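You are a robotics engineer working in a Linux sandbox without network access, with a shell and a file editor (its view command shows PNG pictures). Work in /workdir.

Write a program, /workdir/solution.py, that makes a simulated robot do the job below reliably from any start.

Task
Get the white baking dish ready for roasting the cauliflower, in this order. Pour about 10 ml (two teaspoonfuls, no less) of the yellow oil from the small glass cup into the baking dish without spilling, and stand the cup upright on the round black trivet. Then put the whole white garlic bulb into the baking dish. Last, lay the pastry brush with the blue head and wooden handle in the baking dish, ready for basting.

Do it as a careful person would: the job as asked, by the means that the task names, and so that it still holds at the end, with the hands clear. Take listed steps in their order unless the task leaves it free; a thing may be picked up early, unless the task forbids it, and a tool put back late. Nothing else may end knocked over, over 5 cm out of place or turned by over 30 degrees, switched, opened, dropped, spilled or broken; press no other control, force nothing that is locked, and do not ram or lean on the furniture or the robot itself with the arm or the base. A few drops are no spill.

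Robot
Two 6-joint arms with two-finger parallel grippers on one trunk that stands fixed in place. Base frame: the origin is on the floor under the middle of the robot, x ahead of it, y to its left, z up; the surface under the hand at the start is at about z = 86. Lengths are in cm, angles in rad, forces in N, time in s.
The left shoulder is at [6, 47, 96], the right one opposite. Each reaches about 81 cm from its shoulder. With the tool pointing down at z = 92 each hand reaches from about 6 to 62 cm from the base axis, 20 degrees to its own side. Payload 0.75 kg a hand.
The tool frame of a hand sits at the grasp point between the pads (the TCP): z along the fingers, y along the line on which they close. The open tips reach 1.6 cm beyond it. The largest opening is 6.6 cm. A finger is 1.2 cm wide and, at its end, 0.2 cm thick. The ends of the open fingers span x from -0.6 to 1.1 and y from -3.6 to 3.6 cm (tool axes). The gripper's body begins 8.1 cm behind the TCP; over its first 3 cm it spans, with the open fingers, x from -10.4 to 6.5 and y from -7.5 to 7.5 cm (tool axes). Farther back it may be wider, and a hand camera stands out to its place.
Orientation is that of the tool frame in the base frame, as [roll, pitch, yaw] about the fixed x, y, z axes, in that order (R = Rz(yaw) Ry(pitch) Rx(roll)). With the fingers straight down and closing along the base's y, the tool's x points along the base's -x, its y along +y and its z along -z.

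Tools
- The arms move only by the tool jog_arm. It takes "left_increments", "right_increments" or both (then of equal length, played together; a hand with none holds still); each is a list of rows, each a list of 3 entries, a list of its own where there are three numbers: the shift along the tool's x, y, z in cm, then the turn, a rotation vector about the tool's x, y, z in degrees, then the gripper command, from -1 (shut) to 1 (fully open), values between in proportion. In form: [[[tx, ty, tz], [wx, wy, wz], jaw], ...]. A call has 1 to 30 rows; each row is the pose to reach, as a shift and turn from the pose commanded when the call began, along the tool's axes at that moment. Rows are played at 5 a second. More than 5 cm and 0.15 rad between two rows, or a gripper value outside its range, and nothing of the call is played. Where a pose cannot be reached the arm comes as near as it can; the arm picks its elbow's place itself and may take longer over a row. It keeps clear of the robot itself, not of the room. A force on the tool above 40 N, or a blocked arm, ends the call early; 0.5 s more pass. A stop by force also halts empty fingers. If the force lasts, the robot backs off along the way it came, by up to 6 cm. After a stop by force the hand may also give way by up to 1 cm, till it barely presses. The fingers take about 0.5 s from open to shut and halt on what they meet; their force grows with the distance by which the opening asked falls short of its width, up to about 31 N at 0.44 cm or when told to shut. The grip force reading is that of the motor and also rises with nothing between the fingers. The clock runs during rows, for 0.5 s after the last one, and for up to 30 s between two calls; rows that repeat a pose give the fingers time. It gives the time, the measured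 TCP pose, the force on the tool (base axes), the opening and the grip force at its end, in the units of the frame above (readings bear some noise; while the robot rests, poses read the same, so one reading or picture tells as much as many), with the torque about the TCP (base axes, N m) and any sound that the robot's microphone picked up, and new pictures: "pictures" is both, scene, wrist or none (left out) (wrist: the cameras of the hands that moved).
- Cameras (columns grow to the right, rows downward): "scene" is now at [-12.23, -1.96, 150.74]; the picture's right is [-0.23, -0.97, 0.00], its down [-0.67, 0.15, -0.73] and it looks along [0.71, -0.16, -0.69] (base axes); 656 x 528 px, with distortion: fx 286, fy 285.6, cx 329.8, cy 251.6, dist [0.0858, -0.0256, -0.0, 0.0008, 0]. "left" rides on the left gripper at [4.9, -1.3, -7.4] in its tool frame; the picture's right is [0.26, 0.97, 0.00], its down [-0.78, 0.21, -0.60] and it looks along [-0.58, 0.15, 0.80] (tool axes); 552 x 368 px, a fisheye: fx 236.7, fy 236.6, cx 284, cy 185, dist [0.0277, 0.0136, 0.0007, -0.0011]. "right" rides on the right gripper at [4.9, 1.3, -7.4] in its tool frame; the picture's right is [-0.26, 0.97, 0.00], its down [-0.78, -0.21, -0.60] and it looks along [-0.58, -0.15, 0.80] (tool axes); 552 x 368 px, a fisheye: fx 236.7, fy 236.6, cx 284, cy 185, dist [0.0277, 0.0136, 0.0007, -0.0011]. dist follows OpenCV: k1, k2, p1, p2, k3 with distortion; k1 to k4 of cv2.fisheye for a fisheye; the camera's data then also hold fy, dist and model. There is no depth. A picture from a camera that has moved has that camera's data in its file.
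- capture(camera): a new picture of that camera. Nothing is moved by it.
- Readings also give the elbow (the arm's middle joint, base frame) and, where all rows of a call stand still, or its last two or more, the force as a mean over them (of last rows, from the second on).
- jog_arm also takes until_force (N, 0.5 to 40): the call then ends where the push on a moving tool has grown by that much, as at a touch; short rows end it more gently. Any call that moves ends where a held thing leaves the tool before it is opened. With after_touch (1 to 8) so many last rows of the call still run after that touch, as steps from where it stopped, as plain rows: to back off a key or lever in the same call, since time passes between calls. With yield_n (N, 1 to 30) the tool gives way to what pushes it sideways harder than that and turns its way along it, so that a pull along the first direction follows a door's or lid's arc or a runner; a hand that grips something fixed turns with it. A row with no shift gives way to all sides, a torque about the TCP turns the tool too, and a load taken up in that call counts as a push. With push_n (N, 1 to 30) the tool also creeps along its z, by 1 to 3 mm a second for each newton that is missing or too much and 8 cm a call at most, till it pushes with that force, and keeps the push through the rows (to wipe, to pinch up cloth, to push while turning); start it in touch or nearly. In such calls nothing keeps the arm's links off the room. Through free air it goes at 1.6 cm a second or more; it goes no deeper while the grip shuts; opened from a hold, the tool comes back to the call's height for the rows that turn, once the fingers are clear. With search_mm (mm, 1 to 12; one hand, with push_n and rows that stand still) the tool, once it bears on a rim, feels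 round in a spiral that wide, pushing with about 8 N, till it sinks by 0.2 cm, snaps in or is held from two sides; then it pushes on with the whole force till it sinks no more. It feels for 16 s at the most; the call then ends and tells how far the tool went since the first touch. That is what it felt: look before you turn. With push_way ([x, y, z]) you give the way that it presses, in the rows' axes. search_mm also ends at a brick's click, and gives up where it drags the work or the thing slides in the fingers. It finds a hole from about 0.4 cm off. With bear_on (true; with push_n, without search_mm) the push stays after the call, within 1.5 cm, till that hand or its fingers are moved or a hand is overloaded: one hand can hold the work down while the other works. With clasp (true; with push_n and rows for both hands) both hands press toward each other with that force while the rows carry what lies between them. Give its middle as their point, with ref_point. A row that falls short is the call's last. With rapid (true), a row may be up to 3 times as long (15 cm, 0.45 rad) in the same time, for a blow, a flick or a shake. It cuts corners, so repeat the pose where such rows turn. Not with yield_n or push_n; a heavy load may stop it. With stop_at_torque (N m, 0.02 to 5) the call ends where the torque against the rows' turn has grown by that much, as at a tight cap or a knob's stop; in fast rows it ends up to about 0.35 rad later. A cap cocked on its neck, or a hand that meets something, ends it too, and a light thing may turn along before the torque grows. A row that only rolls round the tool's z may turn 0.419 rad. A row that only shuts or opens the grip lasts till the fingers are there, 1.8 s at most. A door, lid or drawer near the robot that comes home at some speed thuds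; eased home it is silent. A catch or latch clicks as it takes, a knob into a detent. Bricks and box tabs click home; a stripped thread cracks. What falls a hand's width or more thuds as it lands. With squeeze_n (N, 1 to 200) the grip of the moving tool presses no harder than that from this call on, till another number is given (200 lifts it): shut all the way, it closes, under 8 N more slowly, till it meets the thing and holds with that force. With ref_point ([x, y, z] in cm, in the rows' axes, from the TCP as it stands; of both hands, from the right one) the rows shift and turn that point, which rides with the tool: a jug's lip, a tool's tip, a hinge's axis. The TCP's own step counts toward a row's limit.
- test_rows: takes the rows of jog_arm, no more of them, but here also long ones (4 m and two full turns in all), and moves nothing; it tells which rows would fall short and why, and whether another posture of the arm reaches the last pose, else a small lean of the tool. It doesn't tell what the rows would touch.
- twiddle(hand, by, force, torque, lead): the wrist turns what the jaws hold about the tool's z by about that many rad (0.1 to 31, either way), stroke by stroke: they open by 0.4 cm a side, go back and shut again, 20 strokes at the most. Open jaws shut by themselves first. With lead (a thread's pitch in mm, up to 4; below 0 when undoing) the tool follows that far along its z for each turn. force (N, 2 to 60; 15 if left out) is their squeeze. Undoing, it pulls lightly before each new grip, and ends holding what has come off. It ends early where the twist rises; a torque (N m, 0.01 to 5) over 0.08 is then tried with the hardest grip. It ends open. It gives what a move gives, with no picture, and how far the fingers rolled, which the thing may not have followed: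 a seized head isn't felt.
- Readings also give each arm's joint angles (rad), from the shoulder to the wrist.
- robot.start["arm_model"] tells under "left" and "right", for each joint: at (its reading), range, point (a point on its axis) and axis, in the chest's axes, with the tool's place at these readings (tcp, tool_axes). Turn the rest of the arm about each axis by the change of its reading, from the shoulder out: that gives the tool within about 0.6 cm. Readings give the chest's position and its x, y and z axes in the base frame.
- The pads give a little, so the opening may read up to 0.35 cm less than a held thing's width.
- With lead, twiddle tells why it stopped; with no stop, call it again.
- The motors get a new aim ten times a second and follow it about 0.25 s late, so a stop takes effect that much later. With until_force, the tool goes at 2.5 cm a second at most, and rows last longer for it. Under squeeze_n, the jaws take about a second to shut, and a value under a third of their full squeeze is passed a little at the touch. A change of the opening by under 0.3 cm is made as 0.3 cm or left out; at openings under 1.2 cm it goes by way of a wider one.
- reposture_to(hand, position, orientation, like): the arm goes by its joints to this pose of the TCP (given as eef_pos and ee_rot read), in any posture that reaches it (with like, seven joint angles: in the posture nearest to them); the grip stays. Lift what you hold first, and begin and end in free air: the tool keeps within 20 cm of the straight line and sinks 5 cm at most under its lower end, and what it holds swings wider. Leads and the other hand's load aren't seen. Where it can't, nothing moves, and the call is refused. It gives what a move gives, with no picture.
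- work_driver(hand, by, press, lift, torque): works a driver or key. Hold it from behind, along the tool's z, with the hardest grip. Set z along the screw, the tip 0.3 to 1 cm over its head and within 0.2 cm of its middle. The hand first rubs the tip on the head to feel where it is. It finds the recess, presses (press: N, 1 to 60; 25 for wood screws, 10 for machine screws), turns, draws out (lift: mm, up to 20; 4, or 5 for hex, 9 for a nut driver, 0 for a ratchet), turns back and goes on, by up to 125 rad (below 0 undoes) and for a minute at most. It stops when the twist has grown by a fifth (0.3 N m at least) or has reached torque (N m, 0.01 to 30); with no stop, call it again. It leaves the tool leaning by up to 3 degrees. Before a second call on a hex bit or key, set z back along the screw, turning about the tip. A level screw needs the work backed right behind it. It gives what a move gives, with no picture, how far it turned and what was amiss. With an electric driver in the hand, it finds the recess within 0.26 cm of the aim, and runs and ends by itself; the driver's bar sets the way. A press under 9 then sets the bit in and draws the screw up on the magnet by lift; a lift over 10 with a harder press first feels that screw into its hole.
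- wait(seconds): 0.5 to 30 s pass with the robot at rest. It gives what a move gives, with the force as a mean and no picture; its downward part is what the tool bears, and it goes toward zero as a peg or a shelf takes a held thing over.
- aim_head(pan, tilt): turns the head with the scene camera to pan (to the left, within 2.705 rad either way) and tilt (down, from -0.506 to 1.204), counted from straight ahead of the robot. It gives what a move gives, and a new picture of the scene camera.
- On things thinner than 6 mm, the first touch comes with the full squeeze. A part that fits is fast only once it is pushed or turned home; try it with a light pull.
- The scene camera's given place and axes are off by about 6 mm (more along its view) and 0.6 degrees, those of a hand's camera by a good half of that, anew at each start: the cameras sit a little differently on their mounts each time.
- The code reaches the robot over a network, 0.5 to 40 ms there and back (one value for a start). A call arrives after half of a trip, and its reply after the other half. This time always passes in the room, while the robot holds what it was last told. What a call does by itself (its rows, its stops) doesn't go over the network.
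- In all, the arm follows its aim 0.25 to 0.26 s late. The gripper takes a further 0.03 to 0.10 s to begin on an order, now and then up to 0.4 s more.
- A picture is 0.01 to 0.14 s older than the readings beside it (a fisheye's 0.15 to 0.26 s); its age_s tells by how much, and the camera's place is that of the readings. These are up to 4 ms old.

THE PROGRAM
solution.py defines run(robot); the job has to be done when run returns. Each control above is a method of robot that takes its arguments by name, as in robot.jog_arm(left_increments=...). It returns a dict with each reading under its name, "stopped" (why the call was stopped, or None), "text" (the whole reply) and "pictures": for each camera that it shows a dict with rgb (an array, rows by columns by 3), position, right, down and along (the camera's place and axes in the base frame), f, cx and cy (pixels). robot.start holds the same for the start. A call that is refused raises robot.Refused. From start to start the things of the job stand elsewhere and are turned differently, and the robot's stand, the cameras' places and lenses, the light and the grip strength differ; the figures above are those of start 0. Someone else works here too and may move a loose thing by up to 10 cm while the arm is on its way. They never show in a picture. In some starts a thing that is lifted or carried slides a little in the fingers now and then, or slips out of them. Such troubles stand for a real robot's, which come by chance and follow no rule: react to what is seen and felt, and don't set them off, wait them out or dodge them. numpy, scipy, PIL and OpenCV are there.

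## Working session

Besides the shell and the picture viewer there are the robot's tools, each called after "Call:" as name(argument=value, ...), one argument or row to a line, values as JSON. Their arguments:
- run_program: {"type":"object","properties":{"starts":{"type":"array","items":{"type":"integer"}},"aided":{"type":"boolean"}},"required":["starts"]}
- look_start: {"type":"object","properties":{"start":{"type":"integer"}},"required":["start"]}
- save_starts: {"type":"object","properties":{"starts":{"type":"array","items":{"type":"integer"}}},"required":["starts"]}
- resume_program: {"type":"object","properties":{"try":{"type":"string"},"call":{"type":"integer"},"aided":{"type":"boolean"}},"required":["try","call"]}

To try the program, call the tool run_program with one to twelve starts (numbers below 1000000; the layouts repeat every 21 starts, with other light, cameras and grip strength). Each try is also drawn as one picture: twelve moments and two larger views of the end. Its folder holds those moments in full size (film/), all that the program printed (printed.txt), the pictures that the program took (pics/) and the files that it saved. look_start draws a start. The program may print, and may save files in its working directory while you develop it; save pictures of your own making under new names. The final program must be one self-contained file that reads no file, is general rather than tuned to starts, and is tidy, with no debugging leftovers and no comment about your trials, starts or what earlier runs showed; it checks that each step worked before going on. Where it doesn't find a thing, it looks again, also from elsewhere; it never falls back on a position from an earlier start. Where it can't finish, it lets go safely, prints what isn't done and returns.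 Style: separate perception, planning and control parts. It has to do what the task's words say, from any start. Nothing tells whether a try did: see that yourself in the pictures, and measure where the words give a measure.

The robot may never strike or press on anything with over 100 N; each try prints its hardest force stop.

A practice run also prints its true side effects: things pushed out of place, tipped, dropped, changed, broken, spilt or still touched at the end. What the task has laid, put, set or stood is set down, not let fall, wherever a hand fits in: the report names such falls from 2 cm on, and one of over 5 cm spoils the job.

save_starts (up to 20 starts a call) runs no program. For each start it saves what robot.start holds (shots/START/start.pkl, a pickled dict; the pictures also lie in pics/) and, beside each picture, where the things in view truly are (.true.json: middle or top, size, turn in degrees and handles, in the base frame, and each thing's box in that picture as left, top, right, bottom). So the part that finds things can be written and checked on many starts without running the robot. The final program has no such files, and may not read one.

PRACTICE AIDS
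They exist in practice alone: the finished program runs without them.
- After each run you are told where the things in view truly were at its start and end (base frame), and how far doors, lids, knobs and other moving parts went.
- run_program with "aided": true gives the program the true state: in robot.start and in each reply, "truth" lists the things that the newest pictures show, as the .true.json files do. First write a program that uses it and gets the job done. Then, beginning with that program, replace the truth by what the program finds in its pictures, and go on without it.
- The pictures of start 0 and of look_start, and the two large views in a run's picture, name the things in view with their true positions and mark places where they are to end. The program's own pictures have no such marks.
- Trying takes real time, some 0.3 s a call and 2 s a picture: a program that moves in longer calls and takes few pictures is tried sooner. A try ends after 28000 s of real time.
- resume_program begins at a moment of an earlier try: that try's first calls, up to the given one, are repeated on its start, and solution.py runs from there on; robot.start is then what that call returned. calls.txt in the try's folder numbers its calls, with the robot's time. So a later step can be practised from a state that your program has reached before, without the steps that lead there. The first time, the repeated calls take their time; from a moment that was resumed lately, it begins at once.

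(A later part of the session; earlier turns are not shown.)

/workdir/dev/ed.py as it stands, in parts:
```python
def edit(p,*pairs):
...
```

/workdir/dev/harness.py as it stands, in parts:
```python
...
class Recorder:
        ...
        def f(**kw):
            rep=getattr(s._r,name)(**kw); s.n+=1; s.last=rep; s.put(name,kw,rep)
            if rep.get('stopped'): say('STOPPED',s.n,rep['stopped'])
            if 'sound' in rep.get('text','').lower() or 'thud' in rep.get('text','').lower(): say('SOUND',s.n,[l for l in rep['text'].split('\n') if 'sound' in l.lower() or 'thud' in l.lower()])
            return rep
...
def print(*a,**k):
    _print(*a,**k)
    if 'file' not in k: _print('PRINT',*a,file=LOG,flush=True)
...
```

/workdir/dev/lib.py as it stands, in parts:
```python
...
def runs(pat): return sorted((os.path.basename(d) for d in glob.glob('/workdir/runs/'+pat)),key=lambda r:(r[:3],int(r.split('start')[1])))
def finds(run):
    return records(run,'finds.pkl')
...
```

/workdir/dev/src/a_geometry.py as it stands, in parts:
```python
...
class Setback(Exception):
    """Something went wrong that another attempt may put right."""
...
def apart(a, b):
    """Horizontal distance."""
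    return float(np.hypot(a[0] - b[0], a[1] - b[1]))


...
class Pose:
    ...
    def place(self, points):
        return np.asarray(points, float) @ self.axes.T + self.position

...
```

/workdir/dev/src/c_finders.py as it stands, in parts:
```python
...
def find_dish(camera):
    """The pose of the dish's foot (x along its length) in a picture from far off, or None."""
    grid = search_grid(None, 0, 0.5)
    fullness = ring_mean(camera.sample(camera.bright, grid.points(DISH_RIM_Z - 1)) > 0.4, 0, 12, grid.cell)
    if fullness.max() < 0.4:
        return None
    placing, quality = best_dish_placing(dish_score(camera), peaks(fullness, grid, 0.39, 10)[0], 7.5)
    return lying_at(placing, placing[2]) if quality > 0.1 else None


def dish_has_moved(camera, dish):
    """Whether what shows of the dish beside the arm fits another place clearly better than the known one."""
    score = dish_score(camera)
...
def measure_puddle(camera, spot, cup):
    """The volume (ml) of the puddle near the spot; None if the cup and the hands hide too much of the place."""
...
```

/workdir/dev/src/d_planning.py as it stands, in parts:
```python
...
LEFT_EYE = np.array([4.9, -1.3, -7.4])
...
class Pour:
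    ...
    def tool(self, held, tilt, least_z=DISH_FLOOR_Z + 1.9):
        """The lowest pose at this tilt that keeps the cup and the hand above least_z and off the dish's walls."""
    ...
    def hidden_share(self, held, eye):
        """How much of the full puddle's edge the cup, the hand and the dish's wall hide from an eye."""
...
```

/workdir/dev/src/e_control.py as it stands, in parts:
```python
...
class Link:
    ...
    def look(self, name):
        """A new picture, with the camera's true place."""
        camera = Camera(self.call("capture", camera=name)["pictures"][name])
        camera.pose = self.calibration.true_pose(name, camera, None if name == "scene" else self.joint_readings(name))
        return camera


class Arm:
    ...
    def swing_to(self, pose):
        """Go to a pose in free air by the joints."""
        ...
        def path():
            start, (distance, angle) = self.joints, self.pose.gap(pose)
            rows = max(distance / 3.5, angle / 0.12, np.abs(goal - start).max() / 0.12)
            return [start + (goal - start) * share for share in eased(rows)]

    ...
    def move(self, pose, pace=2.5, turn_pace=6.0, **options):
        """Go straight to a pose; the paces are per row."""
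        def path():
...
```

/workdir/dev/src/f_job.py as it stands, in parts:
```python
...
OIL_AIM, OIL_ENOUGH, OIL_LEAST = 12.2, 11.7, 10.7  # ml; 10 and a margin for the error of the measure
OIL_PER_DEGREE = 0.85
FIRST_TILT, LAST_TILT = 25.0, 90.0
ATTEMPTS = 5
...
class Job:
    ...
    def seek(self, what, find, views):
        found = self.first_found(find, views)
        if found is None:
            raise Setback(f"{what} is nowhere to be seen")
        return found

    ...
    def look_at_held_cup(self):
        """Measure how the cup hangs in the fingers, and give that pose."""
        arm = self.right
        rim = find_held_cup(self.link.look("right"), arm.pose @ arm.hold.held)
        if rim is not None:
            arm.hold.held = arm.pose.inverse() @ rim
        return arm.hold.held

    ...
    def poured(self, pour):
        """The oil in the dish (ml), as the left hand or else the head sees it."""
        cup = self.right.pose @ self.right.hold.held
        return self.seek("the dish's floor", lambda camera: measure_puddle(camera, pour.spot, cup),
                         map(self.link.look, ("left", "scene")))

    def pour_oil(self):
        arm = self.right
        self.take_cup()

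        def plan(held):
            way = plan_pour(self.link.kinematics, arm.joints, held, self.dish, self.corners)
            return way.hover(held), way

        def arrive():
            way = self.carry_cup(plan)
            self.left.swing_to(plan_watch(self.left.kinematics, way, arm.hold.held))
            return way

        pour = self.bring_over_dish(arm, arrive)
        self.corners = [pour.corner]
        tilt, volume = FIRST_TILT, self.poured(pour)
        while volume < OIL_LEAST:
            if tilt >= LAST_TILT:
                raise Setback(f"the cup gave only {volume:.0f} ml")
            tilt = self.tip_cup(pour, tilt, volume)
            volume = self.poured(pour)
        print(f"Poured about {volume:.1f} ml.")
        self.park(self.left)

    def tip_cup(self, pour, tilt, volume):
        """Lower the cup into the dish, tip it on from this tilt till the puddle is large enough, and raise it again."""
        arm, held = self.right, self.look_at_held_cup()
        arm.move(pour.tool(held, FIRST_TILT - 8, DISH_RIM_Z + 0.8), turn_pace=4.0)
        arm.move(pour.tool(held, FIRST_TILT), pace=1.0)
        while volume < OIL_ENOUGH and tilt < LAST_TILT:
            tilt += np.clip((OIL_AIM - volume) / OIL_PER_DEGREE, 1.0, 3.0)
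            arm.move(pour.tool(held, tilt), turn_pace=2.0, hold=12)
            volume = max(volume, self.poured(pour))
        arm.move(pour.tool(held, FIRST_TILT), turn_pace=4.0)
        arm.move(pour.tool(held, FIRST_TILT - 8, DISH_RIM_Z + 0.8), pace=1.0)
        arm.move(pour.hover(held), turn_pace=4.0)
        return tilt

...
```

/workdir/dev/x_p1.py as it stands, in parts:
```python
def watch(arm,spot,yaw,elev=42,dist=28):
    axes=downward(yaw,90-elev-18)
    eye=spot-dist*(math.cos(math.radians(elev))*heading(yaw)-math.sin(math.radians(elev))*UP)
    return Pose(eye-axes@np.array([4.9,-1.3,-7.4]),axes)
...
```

```bash
cd /workdir/dev; cat src/d_planning.py src/e_control.py
```

```text
# ======================================================================================
# Planning
# ======================================================================================

LIFT = DISH_HEIGHT + 2.0  # what is carried passes over the dish
HAND_OUTLINE = np.array([[x, y * side, z] for side in (1, -1) for x, y, z in (
    (0.5, 3.6, 1.6), (0.5, 4.8, -2.5), (0.5, 6.2, -5.5), (2.0, 7.5, -8.1),
    (6.5, 3.5, -8.1), (6.5, 3.5, -11.0), (-10.4, 1.0, -8.1), (-10.4, 1.0, -11.0))])
HAND_BALLS = np.array([[0, 0, -2.5, 3.0], [-1, 0, -9, 8.0], [0, 0, -16, 6.0], [0, 0, -23, 6.0]])  # middle, radius
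LEFT_EYE = np.array([4.9, -1.3, -7.4])
PUDDLE_SPOT, GARLIC_SPOT, BRUSH_SPOT = (-4.4, 2.8), (5.8, 3.4), (0.0, -4.4)  # in the dish's frame, or mirrored
PINCH_BEARING, PINCH_DEPTH = 25.0, 0.6
CUP_REACH, GARLIC_REACH = 81.0, 68.0  # from the shoulder
POURING_TILTS = (25, 50, 70)


@dataclass
class Obstacle:
    """An upright block: a rectangular core, widened all round by a radius."""
    pose: Pose
    core: np.ndarray
    radius: float
    top: float

    def distance(self, points):
        flat = np.abs(self.pose.inverse().place(points)[:, :2])
        sideways = np.linalg.norm(np.maximum(flat - self.core, 0), axis=1) - self.radius
        return np.maximum(sideways, points[:, 2] - self.top).min()


def dish_obstacle(dish):
    return Obstacle(dish, DISH_HALF_SPAN - DISH_CORNER_RADIUS, DISH_CORNER_RADIUS, DISH_RIM_Z)


def round_obstacle(place, radius, top):
    return Obstacle(lying_at(place, 0), np.zeros(2), radius, top)


def crowding(tool, obstacles):
    """A cost for a hand that comes close to other things."""
    gap = min((obstacle.distance(tool.place(HAND_OUTLINE)) for obstacle in obstacles), default=math.inf)
    return max(0.0, 2.2 - gap) ** 2


def strain(kinematics, poses, joints=None):
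    """A cost for going straight through the poses; infinite if the arm cannot."""
    joints, worst = kinematics.posture(poses[0]) if joints is None else joints, 0.0
    for first, second in zip(poses, poses[1:]):
        distance, angle = first.gap(second)
        count = math.ceil(max(distance / 6, angle / 0.25, 1))
        for k in range(count):
            last = joints
            joints = None if last is None else kinematics.inverse(first.toward(second, (k + 1) / count), last)
            if joints is None or np.abs(joints - last).max() > 0.9:
                return math.inf
            elbow, wrist = joints[2], abs(joints[4])
            shortfalls = 0.85 - elbow, elbow - 2.4, 0.4 - wrist, (abs(joints[5]) - 2.6) / 2
            worst = max(worst, 10 * np.maximum(shortfalls, 0).sum())
    return worst


def least_cost(options, cost):
    """Of (fixed cost, option) pairs: the least sum of fixed and further cost, and the option that has it."""
    least, best = math.inf, None
    for fixed, option in sorted(options, key=lambda pair: pair[0]):
        total = fixed + cost(option) if fixed < least else math.inf
        if total < least:
            least, best = total, option
    return least, best


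def cheapest(options, cost, what):
    best = least_cost(options, cost)[1]
    if best is None:
        raise Setback(f"{what} is out of reach")
    return best


def downward(yaw, lean=0.0, roll=0.0):
    """Tool axes with the fingers down, leaning toward the yaw and rolled about that direction."""
    return turn("z", yaw) @ turn("x", roll) @ turn("y", -lean) @ FINGERS_DOWN


def raised(tool, height):
    return tool.shifted(height * UP)


def levelled(tool, held):
    """The tool turned such that what it holds is upright."""
    axis = (tool @ held).axes[:, 2]
    swing = np.cross(axis, UP)
    return Pose(tool.position, rotation(swing * math.acos(min(axis[2], 1.0)) / (np.linalg.norm(swing) + 1e-9)) @ tool.axes)


def outlook(kinematics, reach, inward, z, lean=0.0, spin=0.0, roll=0.0):
    """A pose over the table, counted from the shoulder and mirrored for the left arm."""
    side = -np.sign(kinematics.shoulder[1])
    return Pose(at_height(kinematics.shoulder + reach * heading(side * inward), z),
                downward(side * inward, lean, side * roll) @ turn("z", side * spin))


def cup_outlook(kinematics, place):
    yaw = bearing(place - kinematics.shoulder)
    return Pose(at_height(place - 11 * heading(yaw), TABLE_Z + 13), downward(yaw, 35))


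def top_outlook(kinematics, place):
    yaw = bearing(place - kinematics.shoulder)
    back = max(0.0, apart(place, kinematics.shoulder) - 46)
    return Pose(at_height(place - back * heading(yaw), TABLE_Z + 15), downward(yaw, min(30.0, 3 * back)))


def spot_in(dish, corner, spot):
    """A spot on the dish's floor, mirrored by the corner's signs."""
    return at_height(dish.place([*np.multiply(corner, spot), 0]), DISH_FLOOR_Z)


def pinch_pose(cup, lean, short):
    """The tool astride the cup's wall on its y side; the fingers may stay short of where the wall runs along them."""
    slope = math.radians(lean)
    behind = PINCH_DEPTH * math.tan(slope) + 1.1 / math.cos(slope)
    ahead = 1.6 * math.sin(slope) + 0.6 * math.cos(slope)
    wall = (CUP_RIM_RADIUS + math.sqrt(CUP_RIM_RADIUS ** 2 - (short + (behind + ahead) / 2) ** 2)) / 2
    down_the_wall = -turn("x", -CUP_WALL_SLANT)[:, 2]
    return cup @ Pose([(behind - ahead) / 2 - short, wall, 0.1] + PINCH_DEPTH * down_the_wall,
                      downward(0, lean, -CUP_WALL_SLANT))


def plan_pinch(kinematics, rim):
    """The tool's pose for pinching the cup's wall, and the cup's pose (y toward that wall) once it is pinched."""
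    options = []
    for lean, (offset, short) in product(range(20, 60, 2), ((PINCH_BEARING, 0.0), (20, 0.6), (16, 1.2))):
        cup = lying_at(rim, bearing(rim - kinematics.shoulder) + offset, rim[2])
        tool = pinch_pose(cup, lean, short)
        drawn_in = cup.shifted(tool.position - pinch_pose(cup, lean, 0.0).position)
        options.append((((lean - 20) / 20) ** 2 + 0.6 * short ** 2, (tool, drawn_in)))

    def cost(option):
        tool = option[0]
        stooping = max(0.0, TABLE_Z + 3.6 - tool.place(HAND_OUTLINE[HAND_OUTLINE[:, 2] < -8])[:, 2].min())
        return strain(kinematics, [before_pinch(tool), tool]) + 0.8 * stooping

    return cheapest(options, cost, "the cup")


def before_pinch(tool):
    return raised(tool.shifted(-3 * tool.axes[:, 2]), 3)


@dataclass
class Pour:
    """A way to tip the cup with its lip low over one spot in the dish; from higher up the oil does not all stay there."""
    dish: Pose
    corner: tuple
    yaw: float  # where the fingers point
    twist: float  # how far the lip lies ahead of the wall that is opposite the pinch

    @property
    def spot(self):
        return spot_in(self.dish, self.corner, PUDDLE_SPOT)

    def tool(self, held, tilt, least_z=DISH_FLOOR_Z + 1.9):
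        """The lowest pose at this tilt that keeps the cup and the hand above least_z and off the dish's walls."""
        tipped = turn("z", self.yaw + self.twist) @ turn("x", tilt)
        cup = Pose(self.spot + CUP_RADIUS * tipped[:, 1], tipped @ turn("z", -self.twist))
        tool = cup @ held.inverse()
        points = np.r_[cup.place(cup_surface()), tool.place(HAND_OUTLINE)]
        floors = np.interp(inside_dish(self.dish, points), [2.0, 3.7], [DISH_RIM_Z + 0.8, DISH_FLOOR_Z])
        return raised(tool, (np.maximum(floors, least_z) - points[:, 2]).max())

    def hover(self, held):
        """The pose with the cup upright over the dish, and out of the way of a look at the puddle."""
        return self.tool(held, 0, TABLE_Z + LIFT).shifted(-6 * heading(self.yaw))

    def lip_height(self, held, tilt):
        return (self.tool(held, tilt) @ held).position[2] - CUP_RADIUS * math.sin(math.radians(tilt)) - DISH_FLOOR_Z

    def hidden_share(self, held, eye):
        """How much of the full puddle's edge the cup, the hand and the dish's wall hide from an eye."""
        tool, edge = self.tool(held, POURING_TILTS[1]), self.spot + circle(4.7, 24)
        rays = (eye - edge) / np.linalg.norm(eye - edge, axis=1, keepdims=True)
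        middles = np.r_[tool.place(HAND_BALLS[:, :3]), (tool @ held).place([[0, 0, -1.5]])]
        misses = np.linalg.norm(np.cross(middles[:, None] - edge, rays), axis=-1)
        over_wall = edge + rays * (DISH_RIM_Z - DISH_FLOOR_Z) / rays[:, 2:]
        return ((misses < np.r_[HAND_BALLS[:, 3], CUP_RADIUS][:, None]).any(0) | (inside_dish(self.dish, over_wall) < 1)).mean()


def watching_pose(spot, yaw, dip=42.0, distance=29.0):
    """The left tool's pose from which its camera sees the spot just beside the open fingers."""
    axes = downward(yaw, 72 - dip)
    eye = spot - distance * (math.cos(math.radians(dip)) * heading(yaw) - math.sin(math.radians(dip)) * UP)
    return Pose(eye - axes @ LEFT_EYE, axes)


def plan_pour(kinematics, joints, held, dish, corners):
    """A low pour that the left hand can watch, and that leaves room for the garlic and the brush within reach."""
    right, left, options = kinematics["right"], kinematics["left"], []
    for corner, offset, twist in product(corners, range(-30, 61, 15), (0, 20, 40, 60)):
        pour = Pour(dish, corner, bearing(dish.position - right.shoulder) + offset, twist)
        eye = watching_pose(pour.spot, bearing(pour.spot - left.shoulder)).place(LEFT_EYE)
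        later = apart(spot_in(dish, corner, BRUSH_SPOT), left.shoulder), apart(spot_in(dish, corner, GARLIC_SPOT), right.shoulder)
        height = np.mean([pour.lip_height(held, tilt) for tilt in (42, 52, 62)])
        options.append((2 * height + 3 * pour.hidden_share(held, eye) + np.maximum(np.subtract(later, 52), 0).sum() / 8
                        + abs(offset - 15) / 90 + twist / 120, pour))

    def cost(pour):
        tools = [pour.hover(held)] + [pour.tool(held, tilt) for tilt in POURING_TILTS]
        return strain(right, [right.forward(joints)] + tools, joints)

    return cheapest(options, cost, "the dish")


def plan_watch(kinematics, pour, held):
    """The left tool's pose for watching the puddle, well away from the other hand."""
    pouring = [pour.hover(held)] + [pour.tool(held, tilt) for tilt in POURING_TILTS]
    facing, options = bearing(pour.spot - kinematics.shoulder), []
    for offset, dip, distance in product(range(-45, 46, 15), (38, 46, 54), (26, 30, 34, 38)):
        watch = watching_pose(pour.spot, facing + offset, dip, distance)
        gap = min((np.linalg.norm(watch.place(HAND_BALLS[:, :3])[:, None] - tool.place(HAND_BALLS[:, :3]), axis=-1)
                   - HAND_BALLS[:, 3, None] - HAND_BALLS[:, 3]).min() for tool in pouring)
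        options.append((4 * pour.hidden_share(held, watch.place(LEFT_EYE)) + max(0.0, 6 - gap) + distance / 25
                        + abs(offset) / 120, watch))
    return cheapest(options, lambda watch: strain(kinematics, [watch, watch]), "a view of the dish")


def setting_down(kinematics, joints, held, obstacles=()):
    """A function that gives the cost of carrying the held thing from these joint angles to a goal."""
    here = kinematics.forward(joints)

    def cost(goal):
        tool = goal @ held.inverse()
        return strain(kinematics, [here, raised(tool, LIFT), tool], joints) + crowding(tool, obstacles)

    return cost


def any_heading(kinematics, held, place, best_offset=0.0):
    """Poses at a place for a round thing; the cheapest has the hand pointing away from the shoulder."""
    facing = bearing(place - kinematics.shoulder) + best_offset - bearing(held.inverse().axes[:, 1]) + 90
    return [(abs(offset) / 90, Pose(place, turn("z", facing + offset))) for offset in range(-120, 121, 15)]


def garlic_goals(kinematics, held, dish, corner):
    """Poses in the dish's four quarters; the one beside the oil leaves a dry lane for the brush."""
    quarters = {(1, 1): 0.0, (1, -1): 1.0, (-1, 1): 1.5, (-1, -1): 2.0}
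    return [(fixed + extra, goal) for quarter, extra in quarters.items()
            for fixed, goal in any_heading(kinematics, held, spot_in(dish, np.multiply(corner, quarter), GARLIC_SPOT))]


def brush_goals(dish, side):
    """Poses along the dish, away from the garlic's side; rolling the brush a little lets the arm reach farther."""
    place = spot_in(dish, (1, side), BRUSH_SPOT)
    return [(abs(roll) / 24, Pose(place, dish.axes @ turn("z", flip) @ turn("x", roll)))
            for flip in (0, 180) for roll in (0, 8, -8, 16, -16, 24, -24)]


def garlic_grips(kinematics, garlic):
    facing = bearing(garlic.position - kinematics.shoulder)
    return [(abs(offset) / 90 + lean / 25, Pose(garlic.position + 2.4 * UP, downward(facing + offset, lean)))
            for offset in range(-90, 91, 15) for lean in (0, 10, 20, 30)]


def brush_grips(kinematics, brush):
    facing, grips = bearing(brush.position - kinematics.shoulder), []
    for flip, lean in product((0, 180), (0, 10, -10, 20, -20, 30, -30)):
        yaw = bearing(brush.axes[:, 0]) + flip
        tips = 1.6 * math.cos(math.radians(lean)) + 0.9 * math.sin(math.radians(abs(lean)))
        along = 1.0 - 1.2 * math.sin(math.radians(lean)) * (1 if flip == 0 else -1)
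        grips.append((abs(wrapped(yaw - facing)) / 180 + abs(lean) / 25,
                      Pose(brush.place([along, 0, tips + 0.05]), downward(yaw, lean))))
    return grips


def plan_grip(kinematics, thing, grips, goals_for, obstacles, what):
    """The tool's pose for taking a thing, such that it can also be set down at one of its goals."""
    def cost(tool):
        above, held = raised(tool, LIFT), tool.inverse() @ thing
        taking = strain(kinematics, [above, tool]) + crowding(tool, obstacles)
        if taking == math.inf:
            return taking
        return taking + least_cost(goals_for(held), setting_down(kinematics, kinematics.posture(above), held))[0]

    return cheapest(grips, cost, what)


# ======================================================================================
# Control
# ======================================================================================

OPEN, HALF_OPEN, SHUT = 1.0, 0.15, -1.0
WIDEST = 6.6


def eased(rows):
    """The shares of a way that takes so many rows at full pace, with a gentle start and end."""
    count = math.ceil(rows) + (2 if rows > 1 else 1)
    speeds = np.minimum(np.minimum(np.arange(count) + 1, count - np.arange(count)), 3)
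    return np.cumsum(speeds) / speeds.sum()


@dataclass
class Hold:
    held: Pose  # of the thing, in the tool frame
    origin: Pose  # of the tool, where it took the thing
    least_opening: float


class Link:
    """The robot with its latest readings and its calibration."""

    def __init__(self, robot):
        self.robot, self.readings = robot, dict(robot.start)
        self.kinematics = {hand: Kinematics(robot.start, hand) for hand in ("right", "left")}
        self.calibration = Calibration(self.kinematics)

    def call(self, control, **arguments):
        try:
            reply = getattr(self.robot, control)(**arguments)
        except self.robot.Refused as refusal:
            raise Setback(f"the robot refused {control}: {refusal}") from refusal
        self.readings.update(reply)
        return reply

    def joint_readings(self, hand):
        return np.array(self.readings[hand + "_joint angles"], float)[JOINTS]

    def look(self, name):
        """A new picture, with the camera's true place."""
        camera = Camera(self.call("capture", camera=name)["pictures"][name])
        camera.pose = self.calibration.true_pose(name, camera, None if name == "scene" else self.joint_readings(name))
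        return camera


class Arm:
    """Moves one tool to true poses, allowing for the joints' offsets, sag and friction."""

    def __init__(self, link, hand):
        self.link, self.hand, self.kinematics = link, hand, link.kinematics[hand]
        self.command = link.joint_readings(hand)
        self.sense = np.zeros(6)
        self.learned_lag = np.zeros((3, 6))
        self.jaw = OPEN
        self.hold = None

    @property
    def joints(self):
        return self.link.joint_readings(self.hand) + self.link.calibration.joint_offsets(self.hand)

    @property
    def pose(self):
        return self.kinematics.forward(self.joints)

    @property
    def opening(self):
        return self.link.readings[self.hand + "_gripper_width"]

    def _usual_lag(self, joints, sense):
        """Where each joint comes to rest, relative to its command, after turning in the given sense."""
        tool, points, axes = self.kinematics.chain(joints)
        outward = np.cross(axes[1], UP)
        masses = np.array([points[1] + points[2], points[2] + points[4], points[4] + tool.position]) / 2
        load = np.array([0.8, 0.8, 0.9]) @ ((masses - points[1]) @ outward)
        sag = np.array([0, 0.019 * load - 0.2, -0.1, 0, 0.2, 0])
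        friction = np.array([0.2, 0.45 + 0.01 * abs(load), 0.3, 0.3, 0.3, 0.3])
        return np.radians(sag - sense * friction)

    def _commands(self, path):
        here, commands = self.joints, []
        for joints in path:
            turning = np.abs(joints - here) > 0.003
            self.sense = np.where(turning, np.sign(joints - here), self.sense)
            here = np.where(turning, joints, here)
            lag = self._usual_lag(joints, self.sense) + self.learned_lag[self.sense.astype(int), range(6)]
            commands.append(joints - self.link.calibration.joint_offsets(self.hand) - lag)
        return commands

    def _learn(self):
        """Remember how far the joints have come to rest from their commands."""
        lag = self.link.joint_readings(self.hand) - self.command
        surprise = np.clip(lag - self._usual_lag(self.joints, self.sense), -0.03, 0.03)
        cells = self.sense.astype(int), range(6)
        self.learned_lag[cells] += 0.6 * (surprise - self.learned_lag[cells])

    def _play(self, rows, jaws, **options):
        """Play joint commands as the rows of one call. Gives why the robot stopped early, or None."""
        origin = self.kinematics.forward(self.command).inverse()
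        steps = [origin @ self.kinematics.forward(row) for row in rows]
        increments = [[step.position.tolist(), np.degrees(rotation_vector(step.axes)).tolist(), float(jaw)]
                      for step, jaw in zip(steps, jaws)]
        reply = self.link.call("jog_arm", **{self.hand + "_increments": increments}, pictures="none", **options)
        self.command = self.link.joint_readings(self.hand) if reply["stopped"] else rows[-1]
        return reply["stopped"]

    def follow(self, path, hold=2):
        """Go through true joint angles, and stay at the last for so many rows. Gives why it stopped early, or None."""
        rows = [self.command]
        for command in self._commands(path):
            last = rows[-1]
            distance, angle = self.kinematics.forward(last).gap(self.kinematics.forward(command))
            count = math.ceil(max(distance / 4.6, angle / 0.135, 1e-6))
            rows += [last + (command - last) * (k + 1) / count for k in range(count)]
        rows = rows[1:] + rows[-1:] * hold
        for first in range(0, len(rows), 30):
            stopped = self._play(rows[first:first + 30], [self.jaw] * 30)
            if stopped:
                return stopped
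        self._learn()
        return None

    def _insist(self, plan_path, **options):
        """Follow a path, and plan it anew after a stop: the joints' friction alone can pass for a force."""
        for _ in range(3):
            stopped = self.follow(plan_path(), **options)
            if self.hold and self.opening < self.hold.least_opening:
                self.hold = None
                raise Setback(f"the {self.hand} hand lost what it held")
            if not stopped:
                return
        raise Setback(f"the {self.hand} arm was stopped: {stopped}")

    def swing_to(self, pose):
        """Go to a pose in free air by the joints."""
        goal = self.kinematics.posture(pose)
        if goal is None:
            raise Setback(f"the {self.hand} arm cannot reach {np.round(pose.position)}")

        def path():
            start, (distance, angle) = self.joints, self.pose.gap(pose)
            rows = max(distance / 3.5, angle / 0.12, np.abs(goal - start).max() / 0.12)
            return [start + (goal - start) * share for share in eased(rows)]

        self._insist(path)

    def move(self, pose, pace=2.5, turn_pace=6.0, **options):
        """Go straight to a pose; the paces are per row."""
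        def path():
            start, joints = self.pose, [self.joints]
            distance, angle = start.gap(pose)
            for share in eased(max(distance / pace, math.degrees(angle) / turn_pace)):
                joints.append(self.kinematics.inverse(start.toward(pose, share), joints[-1]))
                if joints[-1] is None:
                    raise Setback(f"the {self.hand} arm cannot reach {np.round(pose.position)}")
            return joints[1:]

        self._insist(path, **options)

    def settle(self, pose, tolerance, tries=2, **options):
        """Go straight to a pose, then work off what is left of the way."""
        self.move(pose, **options)
        for _ in range(tries):
            if self.pose.gap(pose)[0] > tolerance:
                self.move(pose)

    def set_jaw(self, jaw, **options):
        """Open or shut the fingers in small steps, so that they do not flick what lies between them."""
        jaws = [*np.linspace(2 * self.opening / WIDEST - 1, jaw, 7)[1:].clip(SHUT, OPEN), jaw, jaw]
        self.jaw = jaw
        self._play([self.command] * len(jaws), jaws, **options)

    def take(self, thing, openings, squeeze):
        """Shut the fingers on a thing with that pose, and check that they stop within the range of openings."""
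        self.set_jaw(SHUT, squeeze_n=squeeze)
        if not openings[0] < self.opening < openings[1]:
            raise Setback(f"the {self.hand} hand missed its grip")
        self.hold = Hold(self.pose.inverse() @ thing, self.pose, openings[0])

    def release(self, jaw):
        self.hold = None
        self.set_jaw(jaw)
```

```bash
cd /workdir/dev; cat harness.py mk.py x_pour.py lib.py; ls ../runs | tail -22; ls ../runs/029_start2
```

```text
# ---- development harness (not part of the final program)
import pickle, time, sys
LOG=open('log.txt','w')
np.set_printoptions(precision=2,suppress=True,linewidth=220)
def say(*a): print(*a,file=LOG,flush=True)
TRUTH={}
class Recorder:
    def __init__(s,robot):
        s._r=robot; s.start=robot.start; s.Refused=robot.Refused; s.f=open('rec.pkl','wb'); s.n=0; s.tag=''; s.last=robot.start
        s.put('start',{},robot.start)
    def put(s,name,kw,rep):
        f=sys._getframe(2); st=[]
        while f: st.append(f.f_code.co_name); f=f.f_back
        tag='cal' if 'calibrate' in st else s.tag or '/'.join(x for x in st[::-1] if x in vars(Job) and x not in ('persist','scene'))
        TRUTH.update({t['name']:t for t in rep.get('truth',[])})
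        pickle.dump((s.n,name,tag,{k:v for k,v in kw.items() if 'increments' not in k},rep),s.f); s.f.flush()
    def __getattr__(s,name):
        def f(**kw):
            rep=getattr(s._r,name)(**kw); s.n+=1; s.last=rep; s.put(name,kw,rep)
            if rep.get('stopped'): say('STOPPED',s.n,rep['stopped'])
            if 'sound' in rep.get('text','').lower() or 'thud' in rep.get('text','').lower(): say('SOUND',s.n,[l for l in rep['text'].split('\n') if 'sound' in l.lower() or 'thud' in l.lower()])
            return rep
        return f
def truth(rep,name):
    for t in rep.get('truth',[]):
        if t['name']==name: return t
MOVES=open('moves.pkl','wb')
_follow=Arm.follow
def follow(s,path,*a,**kw):
    b=s.joints; r=_follow(s,path,*a,**kw); g=s.kinematics.forward(path[-1]); p=s.pose; L=s.link.readings; h=s.hand
    say(f"#{s.link.robot.n} t{L['time_s']} {h[0]}",g.position.round(1),'err',(p.position-g.position).round(1),np.degrees(rotation_vector(p.axes@g.axes.T)).round(),'q',s.joints[2:].round(1),'w',s.opening,r or '')
    pickle.dump((h,b,s.joints,path[-1],s.link.joint_readings(h)-s.command,s.sense,s.jaw),MOVES); MOVES.flush()
    return r
Arm.follow=follow
def show(v):
    if isinstance(v,Pose): return f"{v.position} yaw {bearing(v.axes[:,0]):.0f} tilt {math.degrees(math.acos(np.clip(v.axes[2,2],-1,1))):.1f}"
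    if isinstance(v,(tuple,list)): return '('+', '.join(show(x) for x in v[:3])+')'
    return f'{v:.2f}' if isinstance(v,float) else str(v)
FINDS=open('finds.pkl','wb'); QUAL=[]
_climb=climb
def climb(*a,**k):
    r=_climb(*a,**k); QUAL.append(r[1]); return r
def logged(name,thing):
    if name not in globals(): return
    f=globals()[name]
    def g(*a,**k):
        QUAL.clear(); t0=time.time(); r=f(*a,**k); t=TRUTH.get(thing)
        cams=a[0] if isinstance(a[0],list) else [a[0]]
        say('   ',name,'w' if cams[0].fisheye else 's',show(r),f'q{max(QUAL,default=0):.2f} {time.time()-t0:.1f}s','| true',t and (t['centre'],t.get('yaw'),t.get('tilt')),'cup '+show(a[2]) if name=='measure_puddle' else '')
        pickle.dump((name,REC.n,[c.pose.position for c in cams],[c.pose.axes for c in cams],[(x.position,x.axes) if isinstance(x,Pose) else x for x in a[1:]],(r.position,r.axes) if isinstance(r,Pose) else r),FINDS); FINDS.flush()
        return r
    globals()[name]=g
for _n,_t in dict(find_dish='baking dish',find_trivet='trivet',find_cup='glass oil cup',find_held_cup='glass oil cup',measure_puddle='glass oil cup',find_garlic='garlic bulb',find_brush='pastry brush',find_garlic_in_dish='garlic bulb',find_brush_in_dish='pastry brush',dish_has_moved='baking dish').items(): logged(_n,_t)
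_take=Arm.take
def take(s,*a):
    try: _take(s,*a)
    finally: say('    take',s.opening,s.link.readings[s.hand+'_grip_force'])
Arm.take=take
_fit=Calibration.fit
def fit(s,v):
    t=time.time(); r=_fit(s,v); say('cal',r,round(time.time()-t),np.degrees(s.values[:6]),np.degrees(s.values[12:18])); np.save('cal.npy',s.values); return r
Calibration.fit=fit
_print=print
def print(*a,**k):
    _print(*a,**k)
    if 'file' not in k: _print('PRINT',*a,file=LOG,flush=True)
_run=run
def run(robot):
    global REC
    REC=Recorder(robot); (globals().get('experiment') or _run)(REC)
import sys,glob
src=''.join(open(f).read() for f in sorted(glob.glob('/workdir/dev/src/*.py')))
if len(sys.argv)>1: src+=open('/workdir/dev/harness.py').read()+''.join(open('/workdir/dev/'+f).read() for f in sys.argv[1:])
open('/workdir/solution.py','w').write(src)

def poured(self,pour):
    cup=self.right.pose@self.right.hold.held
    v=[measure_puddle(self.link.look(n),pour.spot,cup) for n in ('left','scene','right')]
    self.most=max(getattr(self,'most',0),v[0] or 0,0.85*(v[1] or 0))
    return self.most
Job.poured=poured
def experiment(robot):
    job=Job(robot)
    job.persist(job.calibrate); job.persist(job.pour_oil)
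    p=job.right.pose; job.right.move(raised(p,12).shifted([0,-15,0])); job.scene()
import glob,pickle,sys,time,json,os
for _f in sorted(glob.glob('/workdir/dev/src/*.py')): exec(compile(open(_f).read(),_f,'exec'))
np.set_printoptions(precision=2,suppress=True,linewidth=200)
def records(run,name='rec.pkl'):
    f=open(f'/workdir/runs/{run}/{name}','rb'); out=[]
    while True:
        try: out.append(pickle.load(f))
        except (EOFError,pickle.UnpicklingError): return out
def truth(rep,name):
    for t in rep.get('truth',[]):
        if t['name']==name: return t
def viewof(rep,name):
    return name,Camera(rep['pictures'][name]),None if name=='scene' else np.array(rep[name+'_joint angles'])[JOINTS]
def tile(ims,cols,out='v.png'):
    ims=[np.clip(i if i.ndim==3 else np.dstack([i]*3),0,255).astype(np.uint8) for i in ims]
    h=max(i.shape[0] for i in ims);w=max(i.shape[1] for i in ims)
    ims=[cv2.copyMakeBorder(i,0,h-i.shape[0],0,w-i.shape[1],0) for i in ims]
    while len(ims)%cols: ims.append(np.zeros_like(ims[0]))
    cv2.imwrite(out,np.vstack([np.hstack(ims[i:i+cols]) for i in range(0,len(ims),cols)])[...,::-1])
def survey(run):
    """calibrated views of a run: list of (tag,name,camera,truths,call)"""
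    R=records(run); st=R[0][4]; K={h:Kinematics(st,h) for h in ('right','left')}; cal=Calibration(K)
    caps=[];last={}
    for n,name,tag,kw,rep in R:
        last={**last,**rep}
        if name=='capture': caps.append((n,tag,kw['camera'],last))
    f=f'/workdir/runs/{run}/cal.npy'
    if os.path.exists(f): cal.values=np.load(f)
    else:
        print(run,cal.fit([viewof(rep,c) for n,tag,c,rep in caps if tag=='cal'])); np.save(f,cal.values)
    out=[];T={}
    for n,tag,c,rep in caps:
        v=viewof(rep,c); v[1].pose=cal.true_pose(*v); T={**T,**{t['name']:t for t in rep.get('truth',[])}}
        if c!='scene': v[1].tool=K[c].forward(v[2]+cal.joint_offsets(c))
        out.append((tag,c,v[1],T,n))
    return out
def runs(pat): return sorted((os.path.basename(d) for d in glob.glob('/workdir/runs/'+pat)),key=lambda r:(r[:3],int(r.split('start')[1])))
def finds(run):
    return records(run,'finds.pkl')
def dots(im,c,pts,col=(255,0,0),s=1):
    for u in c.project(pts): cv2.circle(im,(int(u[0]*s),int(u[1]*s)),1,col,-1)
def label(im,t): cv2.putText(im,str(t),(5,22),0,0.7,(255,0,0),2); return im
027_start5
027_start6
027_start7
027_start8
028_start11
028_start12
028_start16
028_start17
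028_start19
028_start2
028_start20
028_start5
029_start2
029_start44
029_start46
029_start49
029_start50
029_start51
029_start54
029_start56
029_start59
029_start61
cal.npy
calls.txt
film
film.png
finds.pkl
log.txt
moves.pkl
pics
printed.txt
rec.pkl
solution.py
```

```bash
cd /workdir/dev; cat > a29.py <<'E'
from lib import *
for r in runs('029_*'):
    F=[f for f in finds(r) if f[0]=='measure_puddle']
    print(r)
    rows=[]
    for k in range(0,len(F),3):
        cup=F[k][4][1]; tilt=math.degrees(math.acos(cup[1][2,2]))
        rows.append(f"{tilt:3.0f}:"+'/'.join('  - ' if f[5] is None else f'{f[5]:4.1f}' for f in F[k:k+3]))
    print('  '+' | '.join(x for x in rows[5:]))
E
python a29.py
```

```text
029_start2
   40: 0.0/ 0.0/ 0.0 |  43: 0.0/ 0.0/ 0.0 |  46: 0.0/ 0.0/ 0.0 |  49: 0.1/ 0.0/ 0.0 |  52: 2.8/ 0.0/ 2.6 |  55: 6.0/ 0.0/ 7.0 |  58: 9.2/ 9.0/10.5 |  61:11.5/13.5/12.5 |  62:12.3/13.1/12.8 |   0:12.0/12.0/13.3
029_start44
   40: 0.0/ 0.0/ 0.0 |  43: 0.0/ 0.0/ 0.0 |  45: 0.5/ 0.0/ 0.0 |  49: 5.6/ 0.0/ 6.1 |  52: 8.6/ 0.0/10.1 |  55:11.1/11.7/12.5 |  56:12.0/12.1/13.2 |   0:12.7/13.0/12.8
029_start46
   40: 0.0/ 0.0/ 0.0 |  43: 0.0/ 0.0/ 0.0 |  46: 0.0/ 0.0/ 0.0 |  49: 0.5/ 0.0/ 0.0 |  52: 2.6/ 0.0/ 2.3 |  55: 5.7/ 5.5/ 6.7 |  58: 9.0/ 9.2/ 9.6 |  61:10.7/10.7/11.6 |  62:11.7/11.8/12.4 |  64:12.1/12.6/12.9 |   0:11.7/ 7.3/ 2.8
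029_start49
   40: 0.0/ 0.0/ 0.0 |  43: 0.0/ 0.0/ 0.0 |  46: 0.0/ 0.0/ 0.0 |  49: 0.3/ 0.0/ 0.0 |  52: 1.6/ 0.0/ 0.0 |  55: 5.6/ 0.0/ 0.9 |  58: 8.2/ 0.0/ 1.1 |  61:11.0/11.3/ 7.9 |  62:11.9/12.1/ 1.9 |   0:11.3/11.5/  - 
029_start50
   40: 0.0/ 0.0/  -  |  43: 0.0/ 0.0/  -  |  46: 0.5/ 0.0/ 0.0 |  49: 3.2/ 0.3/ 0.0 |  52: 6.5/ 7.4/ 0.3 |  55: 9.1/ 9.3/  -  |  58:12.2/12.5/  -  |   0:13.1/13.7/ 6.0
029_start51
   40: 0.0/ 0.0/ 0.0 |  43: 0.1/ 0.0/ 0.0 |  46: 0.4/ 0.0/ 0.0 |  49: 4.2/ 0.3/ 0.3 |  52: 7.9/ 8.5/ 8.4 |  55:10.0/10.3/10.9 |  58:12.3/12.9/12.9 |   0:13.2/13.9/ 4.7
029_start54
   40: 0.0/ 0.0/ 0.0 |  43: 0.0/ 0.0/ 0.0 |  46: 0.2/ 0.0/ 0.2 |  49: 6.2/ 0.2/ 6.4 |  52: 8.3/ 7.5/ 8.3 |  55:11.6/12.1/11.4 |  56:13.0/14.0/12.7 |   0:13.1/ 4.4/12.1
029_start56
   40: 0.0/ 0.0/ 0.0 |  43: 0.0/ 0.0/ 0.0 |  46: 0.0/ 0.0/ 2.3 |  49: 5.6/ 0.2/ 5.6 |  52:10.7/11.0/10.7 |  54:12.6/12.6/13.3 |   0:13.4/12.4/13.6
029_start59
   40: 0.0/ 0.0/ 0.0 |  43: 0.0/ 0.0/ 0.0 |  46: 0.4/ 0.0/ 0.5 |  49: 4.1/ 0.2/ 4.4 |  52: 8.3/ 9.2/ 9.2 |  55:11.2/12.2/13.0 |  56:12.7/13.3/13.4 |   0:13.0/13.6/12.6
029_start61
   40: 0.0/ 0.0/ 0.0 |  43: 0.0/ 0.0/ 0.0 |  46: 1.5/ 0.0/ 0.0 |  49: 4.6/ 0.0/ 4.8 |  52: 8.9/ 7.8/ 9.6 |  55:11.0/12.0/11.9 |  56:13.0/13.7/14.1 |   0:13.3/13.4/  - 
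```

```bash
cd /workdir/dev; cat ed.py; cat > /tmp/e.py <<'E'
import sys; sys.path.insert(0,'/workdir/dev')
from ed import edit
edit('f_job.py',
("""OIL_PER_DEGREE = 0.85
""","""OIL_PER_DEGREE, LEAST_OIL_PER_DEGREE = 0.85, 0.5  # ml for each degree of tilt, once the oil runs
PUDDLE_WEIGHTS = {"left": 1.0, "scene": 0.9, "right": 0.85}  # the coarser a camera's view, the less it counts
"""),
('''        """The oil in the dish (ml), as the left hand or else the head sees it."""
        cup = self.right.pose @ self.right.hold.held
        return self.seek("the dish's floor", lambda camera: measure_puddle(camera, pour.spot, cup),
                         map(self.link.look, ("left", "scene")))
''','''        """The oil in the dish (ml). A hand or a reflection can hide some of it, so the largest measure counts."""
        cup = self.right.pose @ self.right.hold.held
        measures = [(measure_puddle(self.link.look(name), pour.spot, cup), weight) for name, weight in PUDDLE_WEIGHTS.items()]
        volumes = [volume * weight for volume, weight in measures if volume is not None]
        if not volumes:
            raise Setback("the dish's floor is hidden")
        return max(volumes)

    def check_oil(self, pour):
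        """The oil in the dish (ml), seen from a second place too if it seems too little."""
        volume = self.poured(pour)
        if volume < OIL_LEAST:
            self.left.swing_to(plan_watch(self.left.kinematics, pour, self.right.hold.held, avoid=self.left.pose))
            volume = max(volume, self.poured(pour))
        return volume
'''),
("""            tilt = self.tip_cup(pour, tilt, volume)
            volume = self.poured(pour)
""","""            tilt = self.tip_cup(pour, tilt, volume)
            volume = self.check_oil(pour)
"""),
("""            tilt += np.clip((OIL_AIM - volume) / OIL_PER_DEGREE, 1.0, 3.0)
            arm.move(pour.tool(held, tilt), turn_pace=2.0, hold=12)
            volume = max(volume, self.poured(pour))
""","""            step = np.clip((OIL_AIM - volume) / OIL_PER_DEGREE, 1.0, 3.0)
            tilt += step
            arm.move(pour.tool(held, tilt), turn_pace=2.0, hold=12)
            volume = max(volume + LEAST_OIL_PER_DEGREE * step * (volume > 2.5), self.poured(pour))
"""))
edit('d_planning.py',
('''def plan_watch(kinematics, pour, held):
    """The left tool's pose for watching the puddle, well away from the other hand."""''',
'''def plan_watch(kinematics, pour, held, avoid=None):
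    """The left tool's pose for watching the puddle, well away from the other hand and from a pose to avoid."""'''),
("""        options.append((4 * pour.hidden_share(held, watch.place(LEFT_EYE)) + max(0.0, 6 - gap) + distance / 25
                        + abs(offset) / 120, watch))
""","""        sameness = 0.0 if avoid is None else max(0.0, 12 - apart(watch.position, avoid.position))
        options.append((4 * pour.hidden_share(held, watch.place(LEFT_EYE)) + max(0.0, 6 - gap) + distance / 25
                        + abs(offset) / 120 + sameness, watch))
"""))
E
python /tmp/e.py; python mk.py x_none.py; cat x_none.py; sed -n '/def poured/,/def cup_is_on/p' src/f_job.py
```

```text
def edit(p,*pairs):
    p='/workdir/dev/src/'+p; s=open(p).read()
    for a,b in pairs:
        if isinstance(a,tuple):
            i=s.index(a[0]); j=s.index(a[1],i) if a[1] else len(s); s=s[:i]+b+s[j:]
        else:
            assert s.count(a)==1,(p,a,s.count(a)); s=s.replace(a,b)
    open(p,'w').write(s)
    def poured(self, pour):
        """The oil in the dish (ml). A hand or a reflection can hide some of it, so the largest measure counts."""
        cup = self.right.pose @ self.right.hold.held
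        measures = [(measure_puddle(self.link.look(name), pour.spot, cup), weight) for name, weight in PUDDLE_WEIGHTS.items()]
        volumes = [volume * weight for volume, weight in measures if volume is not None]
        if not volumes:
            raise Setback("the dish's floor is hidden")
        return max(volumes)

    def check_oil(self, pour):
        """The oil in the dish (ml), seen from a second place too if it seems too little."""
        volume = self.poured(pour)
        if volume < OIL_LEAST:
            self.left.swing_to(plan_watch(self.left.kinematics, pour, self.right.hold.held, avoid=self.left.pose))
            volume = max(volume, self.poured(pour))
        return volume

    def pour_oil(self):
        arm = self.right
        self.take_cup()

        def plan(held):
            way = plan_pour(self.link.kinematics, arm.joints, held, self.dish, self.corners)
            return way.hover(held), way

        def arrive():
            way = self.carry_cup(plan)
            self.left.swing_to(plan_watch(self.left.kinematics, way, arm.hold.held))
            return way

        pour = self.bring_over_dish(arm, arrive)
        self.corners = [pour.corner]
        tilt, volume = FIRST_TILT, self.poured(pour)
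        while volume < OIL_LEAST:
            if tilt >= LAST_TILT:
                raise Setback(f"the cup gave only {volume:.0f} ml")
            tilt = self.tip_cup(pour, tilt, volume)
            volume = self.check_oil(pour)
        print(f"Poured about {volume:.1f} ml.")
        self.park(self.left)

    def tip_cup(self, pour, tilt, volume):
        """Lower the cup into the dish, tip it on from this tilt till the puddle is large enough, and raise it again."""
        arm, held = self.right, self.look_at_held_cup()
        arm.move(pour.tool(held, FIRST_TILT - 8, DISH_RIM_Z + 0.8), turn_pace=4.0)
        arm.move(pour.tool(held, FIRST_TILT), pace=1.0)
        while volume < OIL_ENOUGH and tilt < LAST_TILT:
            step = np.clip((OIL_AIM - volume) / OIL_PER_DEGREE, 1.0, 3.0)
            tilt += step
            arm.move(pour.tool(held, tilt), turn_pace=2.0, hold=12)
            volume = max(volume + LEAST_OIL_PER_DEGREE * step * (volume > 2.5), self.poured(pour))
        arm.move(pour.tool(held, FIRST_TILT), turn_pace=4.0)
        arm.move(pour.tool(held, FIRST_TILT - 8, DISH_RIM_Z + 0.8), pace=1.0)
        arm.move(pour.hover(held), turn_pace=4.0)
        return tilt

    def cup_is_on_trivet(self):
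```

```bash
cd /workdir/dev; cat > /tmp/e.py <<'E'
import sys; sys.path.insert(0,'/workdir/dev')
from ed import edit
edit('f_job.py',
("""        arm, held = self.right, self.look_at_held_cup()
        arm.move(pour.tool(held, FIRST_TILT - 8""","""        arm, held, before = self.right, self.look_at_held_cup(), volume
        arm.move(pour.tool(held, FIRST_TILT - 8"""),
("""            volume = max(volume + LEAST_OIL_PER_DEGREE * step * (volume > 2.5), self.poured(pour))
""","""            running = volume > before + 2.5
            volume = max(volume + running * step * LEAST_OIL_PER_DEGREE, self.poured(pour))
"""))
edit('d_planning.py',
("over one spot in the dish; from higher up the oil does not all stay there.","over one spot in the dish, so that nothing splashes."))
edit('c_finders.py',("else None\n\n\n\ndef find_brush_in_dish","else None\n\n\ndef find_brush_in_dish"))
E
python /tmp/e.py; python mk.py x_none.py; awk 'length>120{print FILENAME": "FNR": "length}' src/*.py; python -c "
import ast;ast.parse(open('/workdir/solution.py').read())"
```

```text
src/a_geometry.py: 99: 123
src/c_finders.py: 22: 126
src/c_finders.py: 256: 124
src/d_planning.py: 93: 123
src/d_planning.py: 186: 128
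src/d_planning.py: 202: 130
src/f_job.py: 128: 124
src/f_job.py: 178: 122
src/f_job.py: 187: 126
src/f_job.py: 301: 122
```

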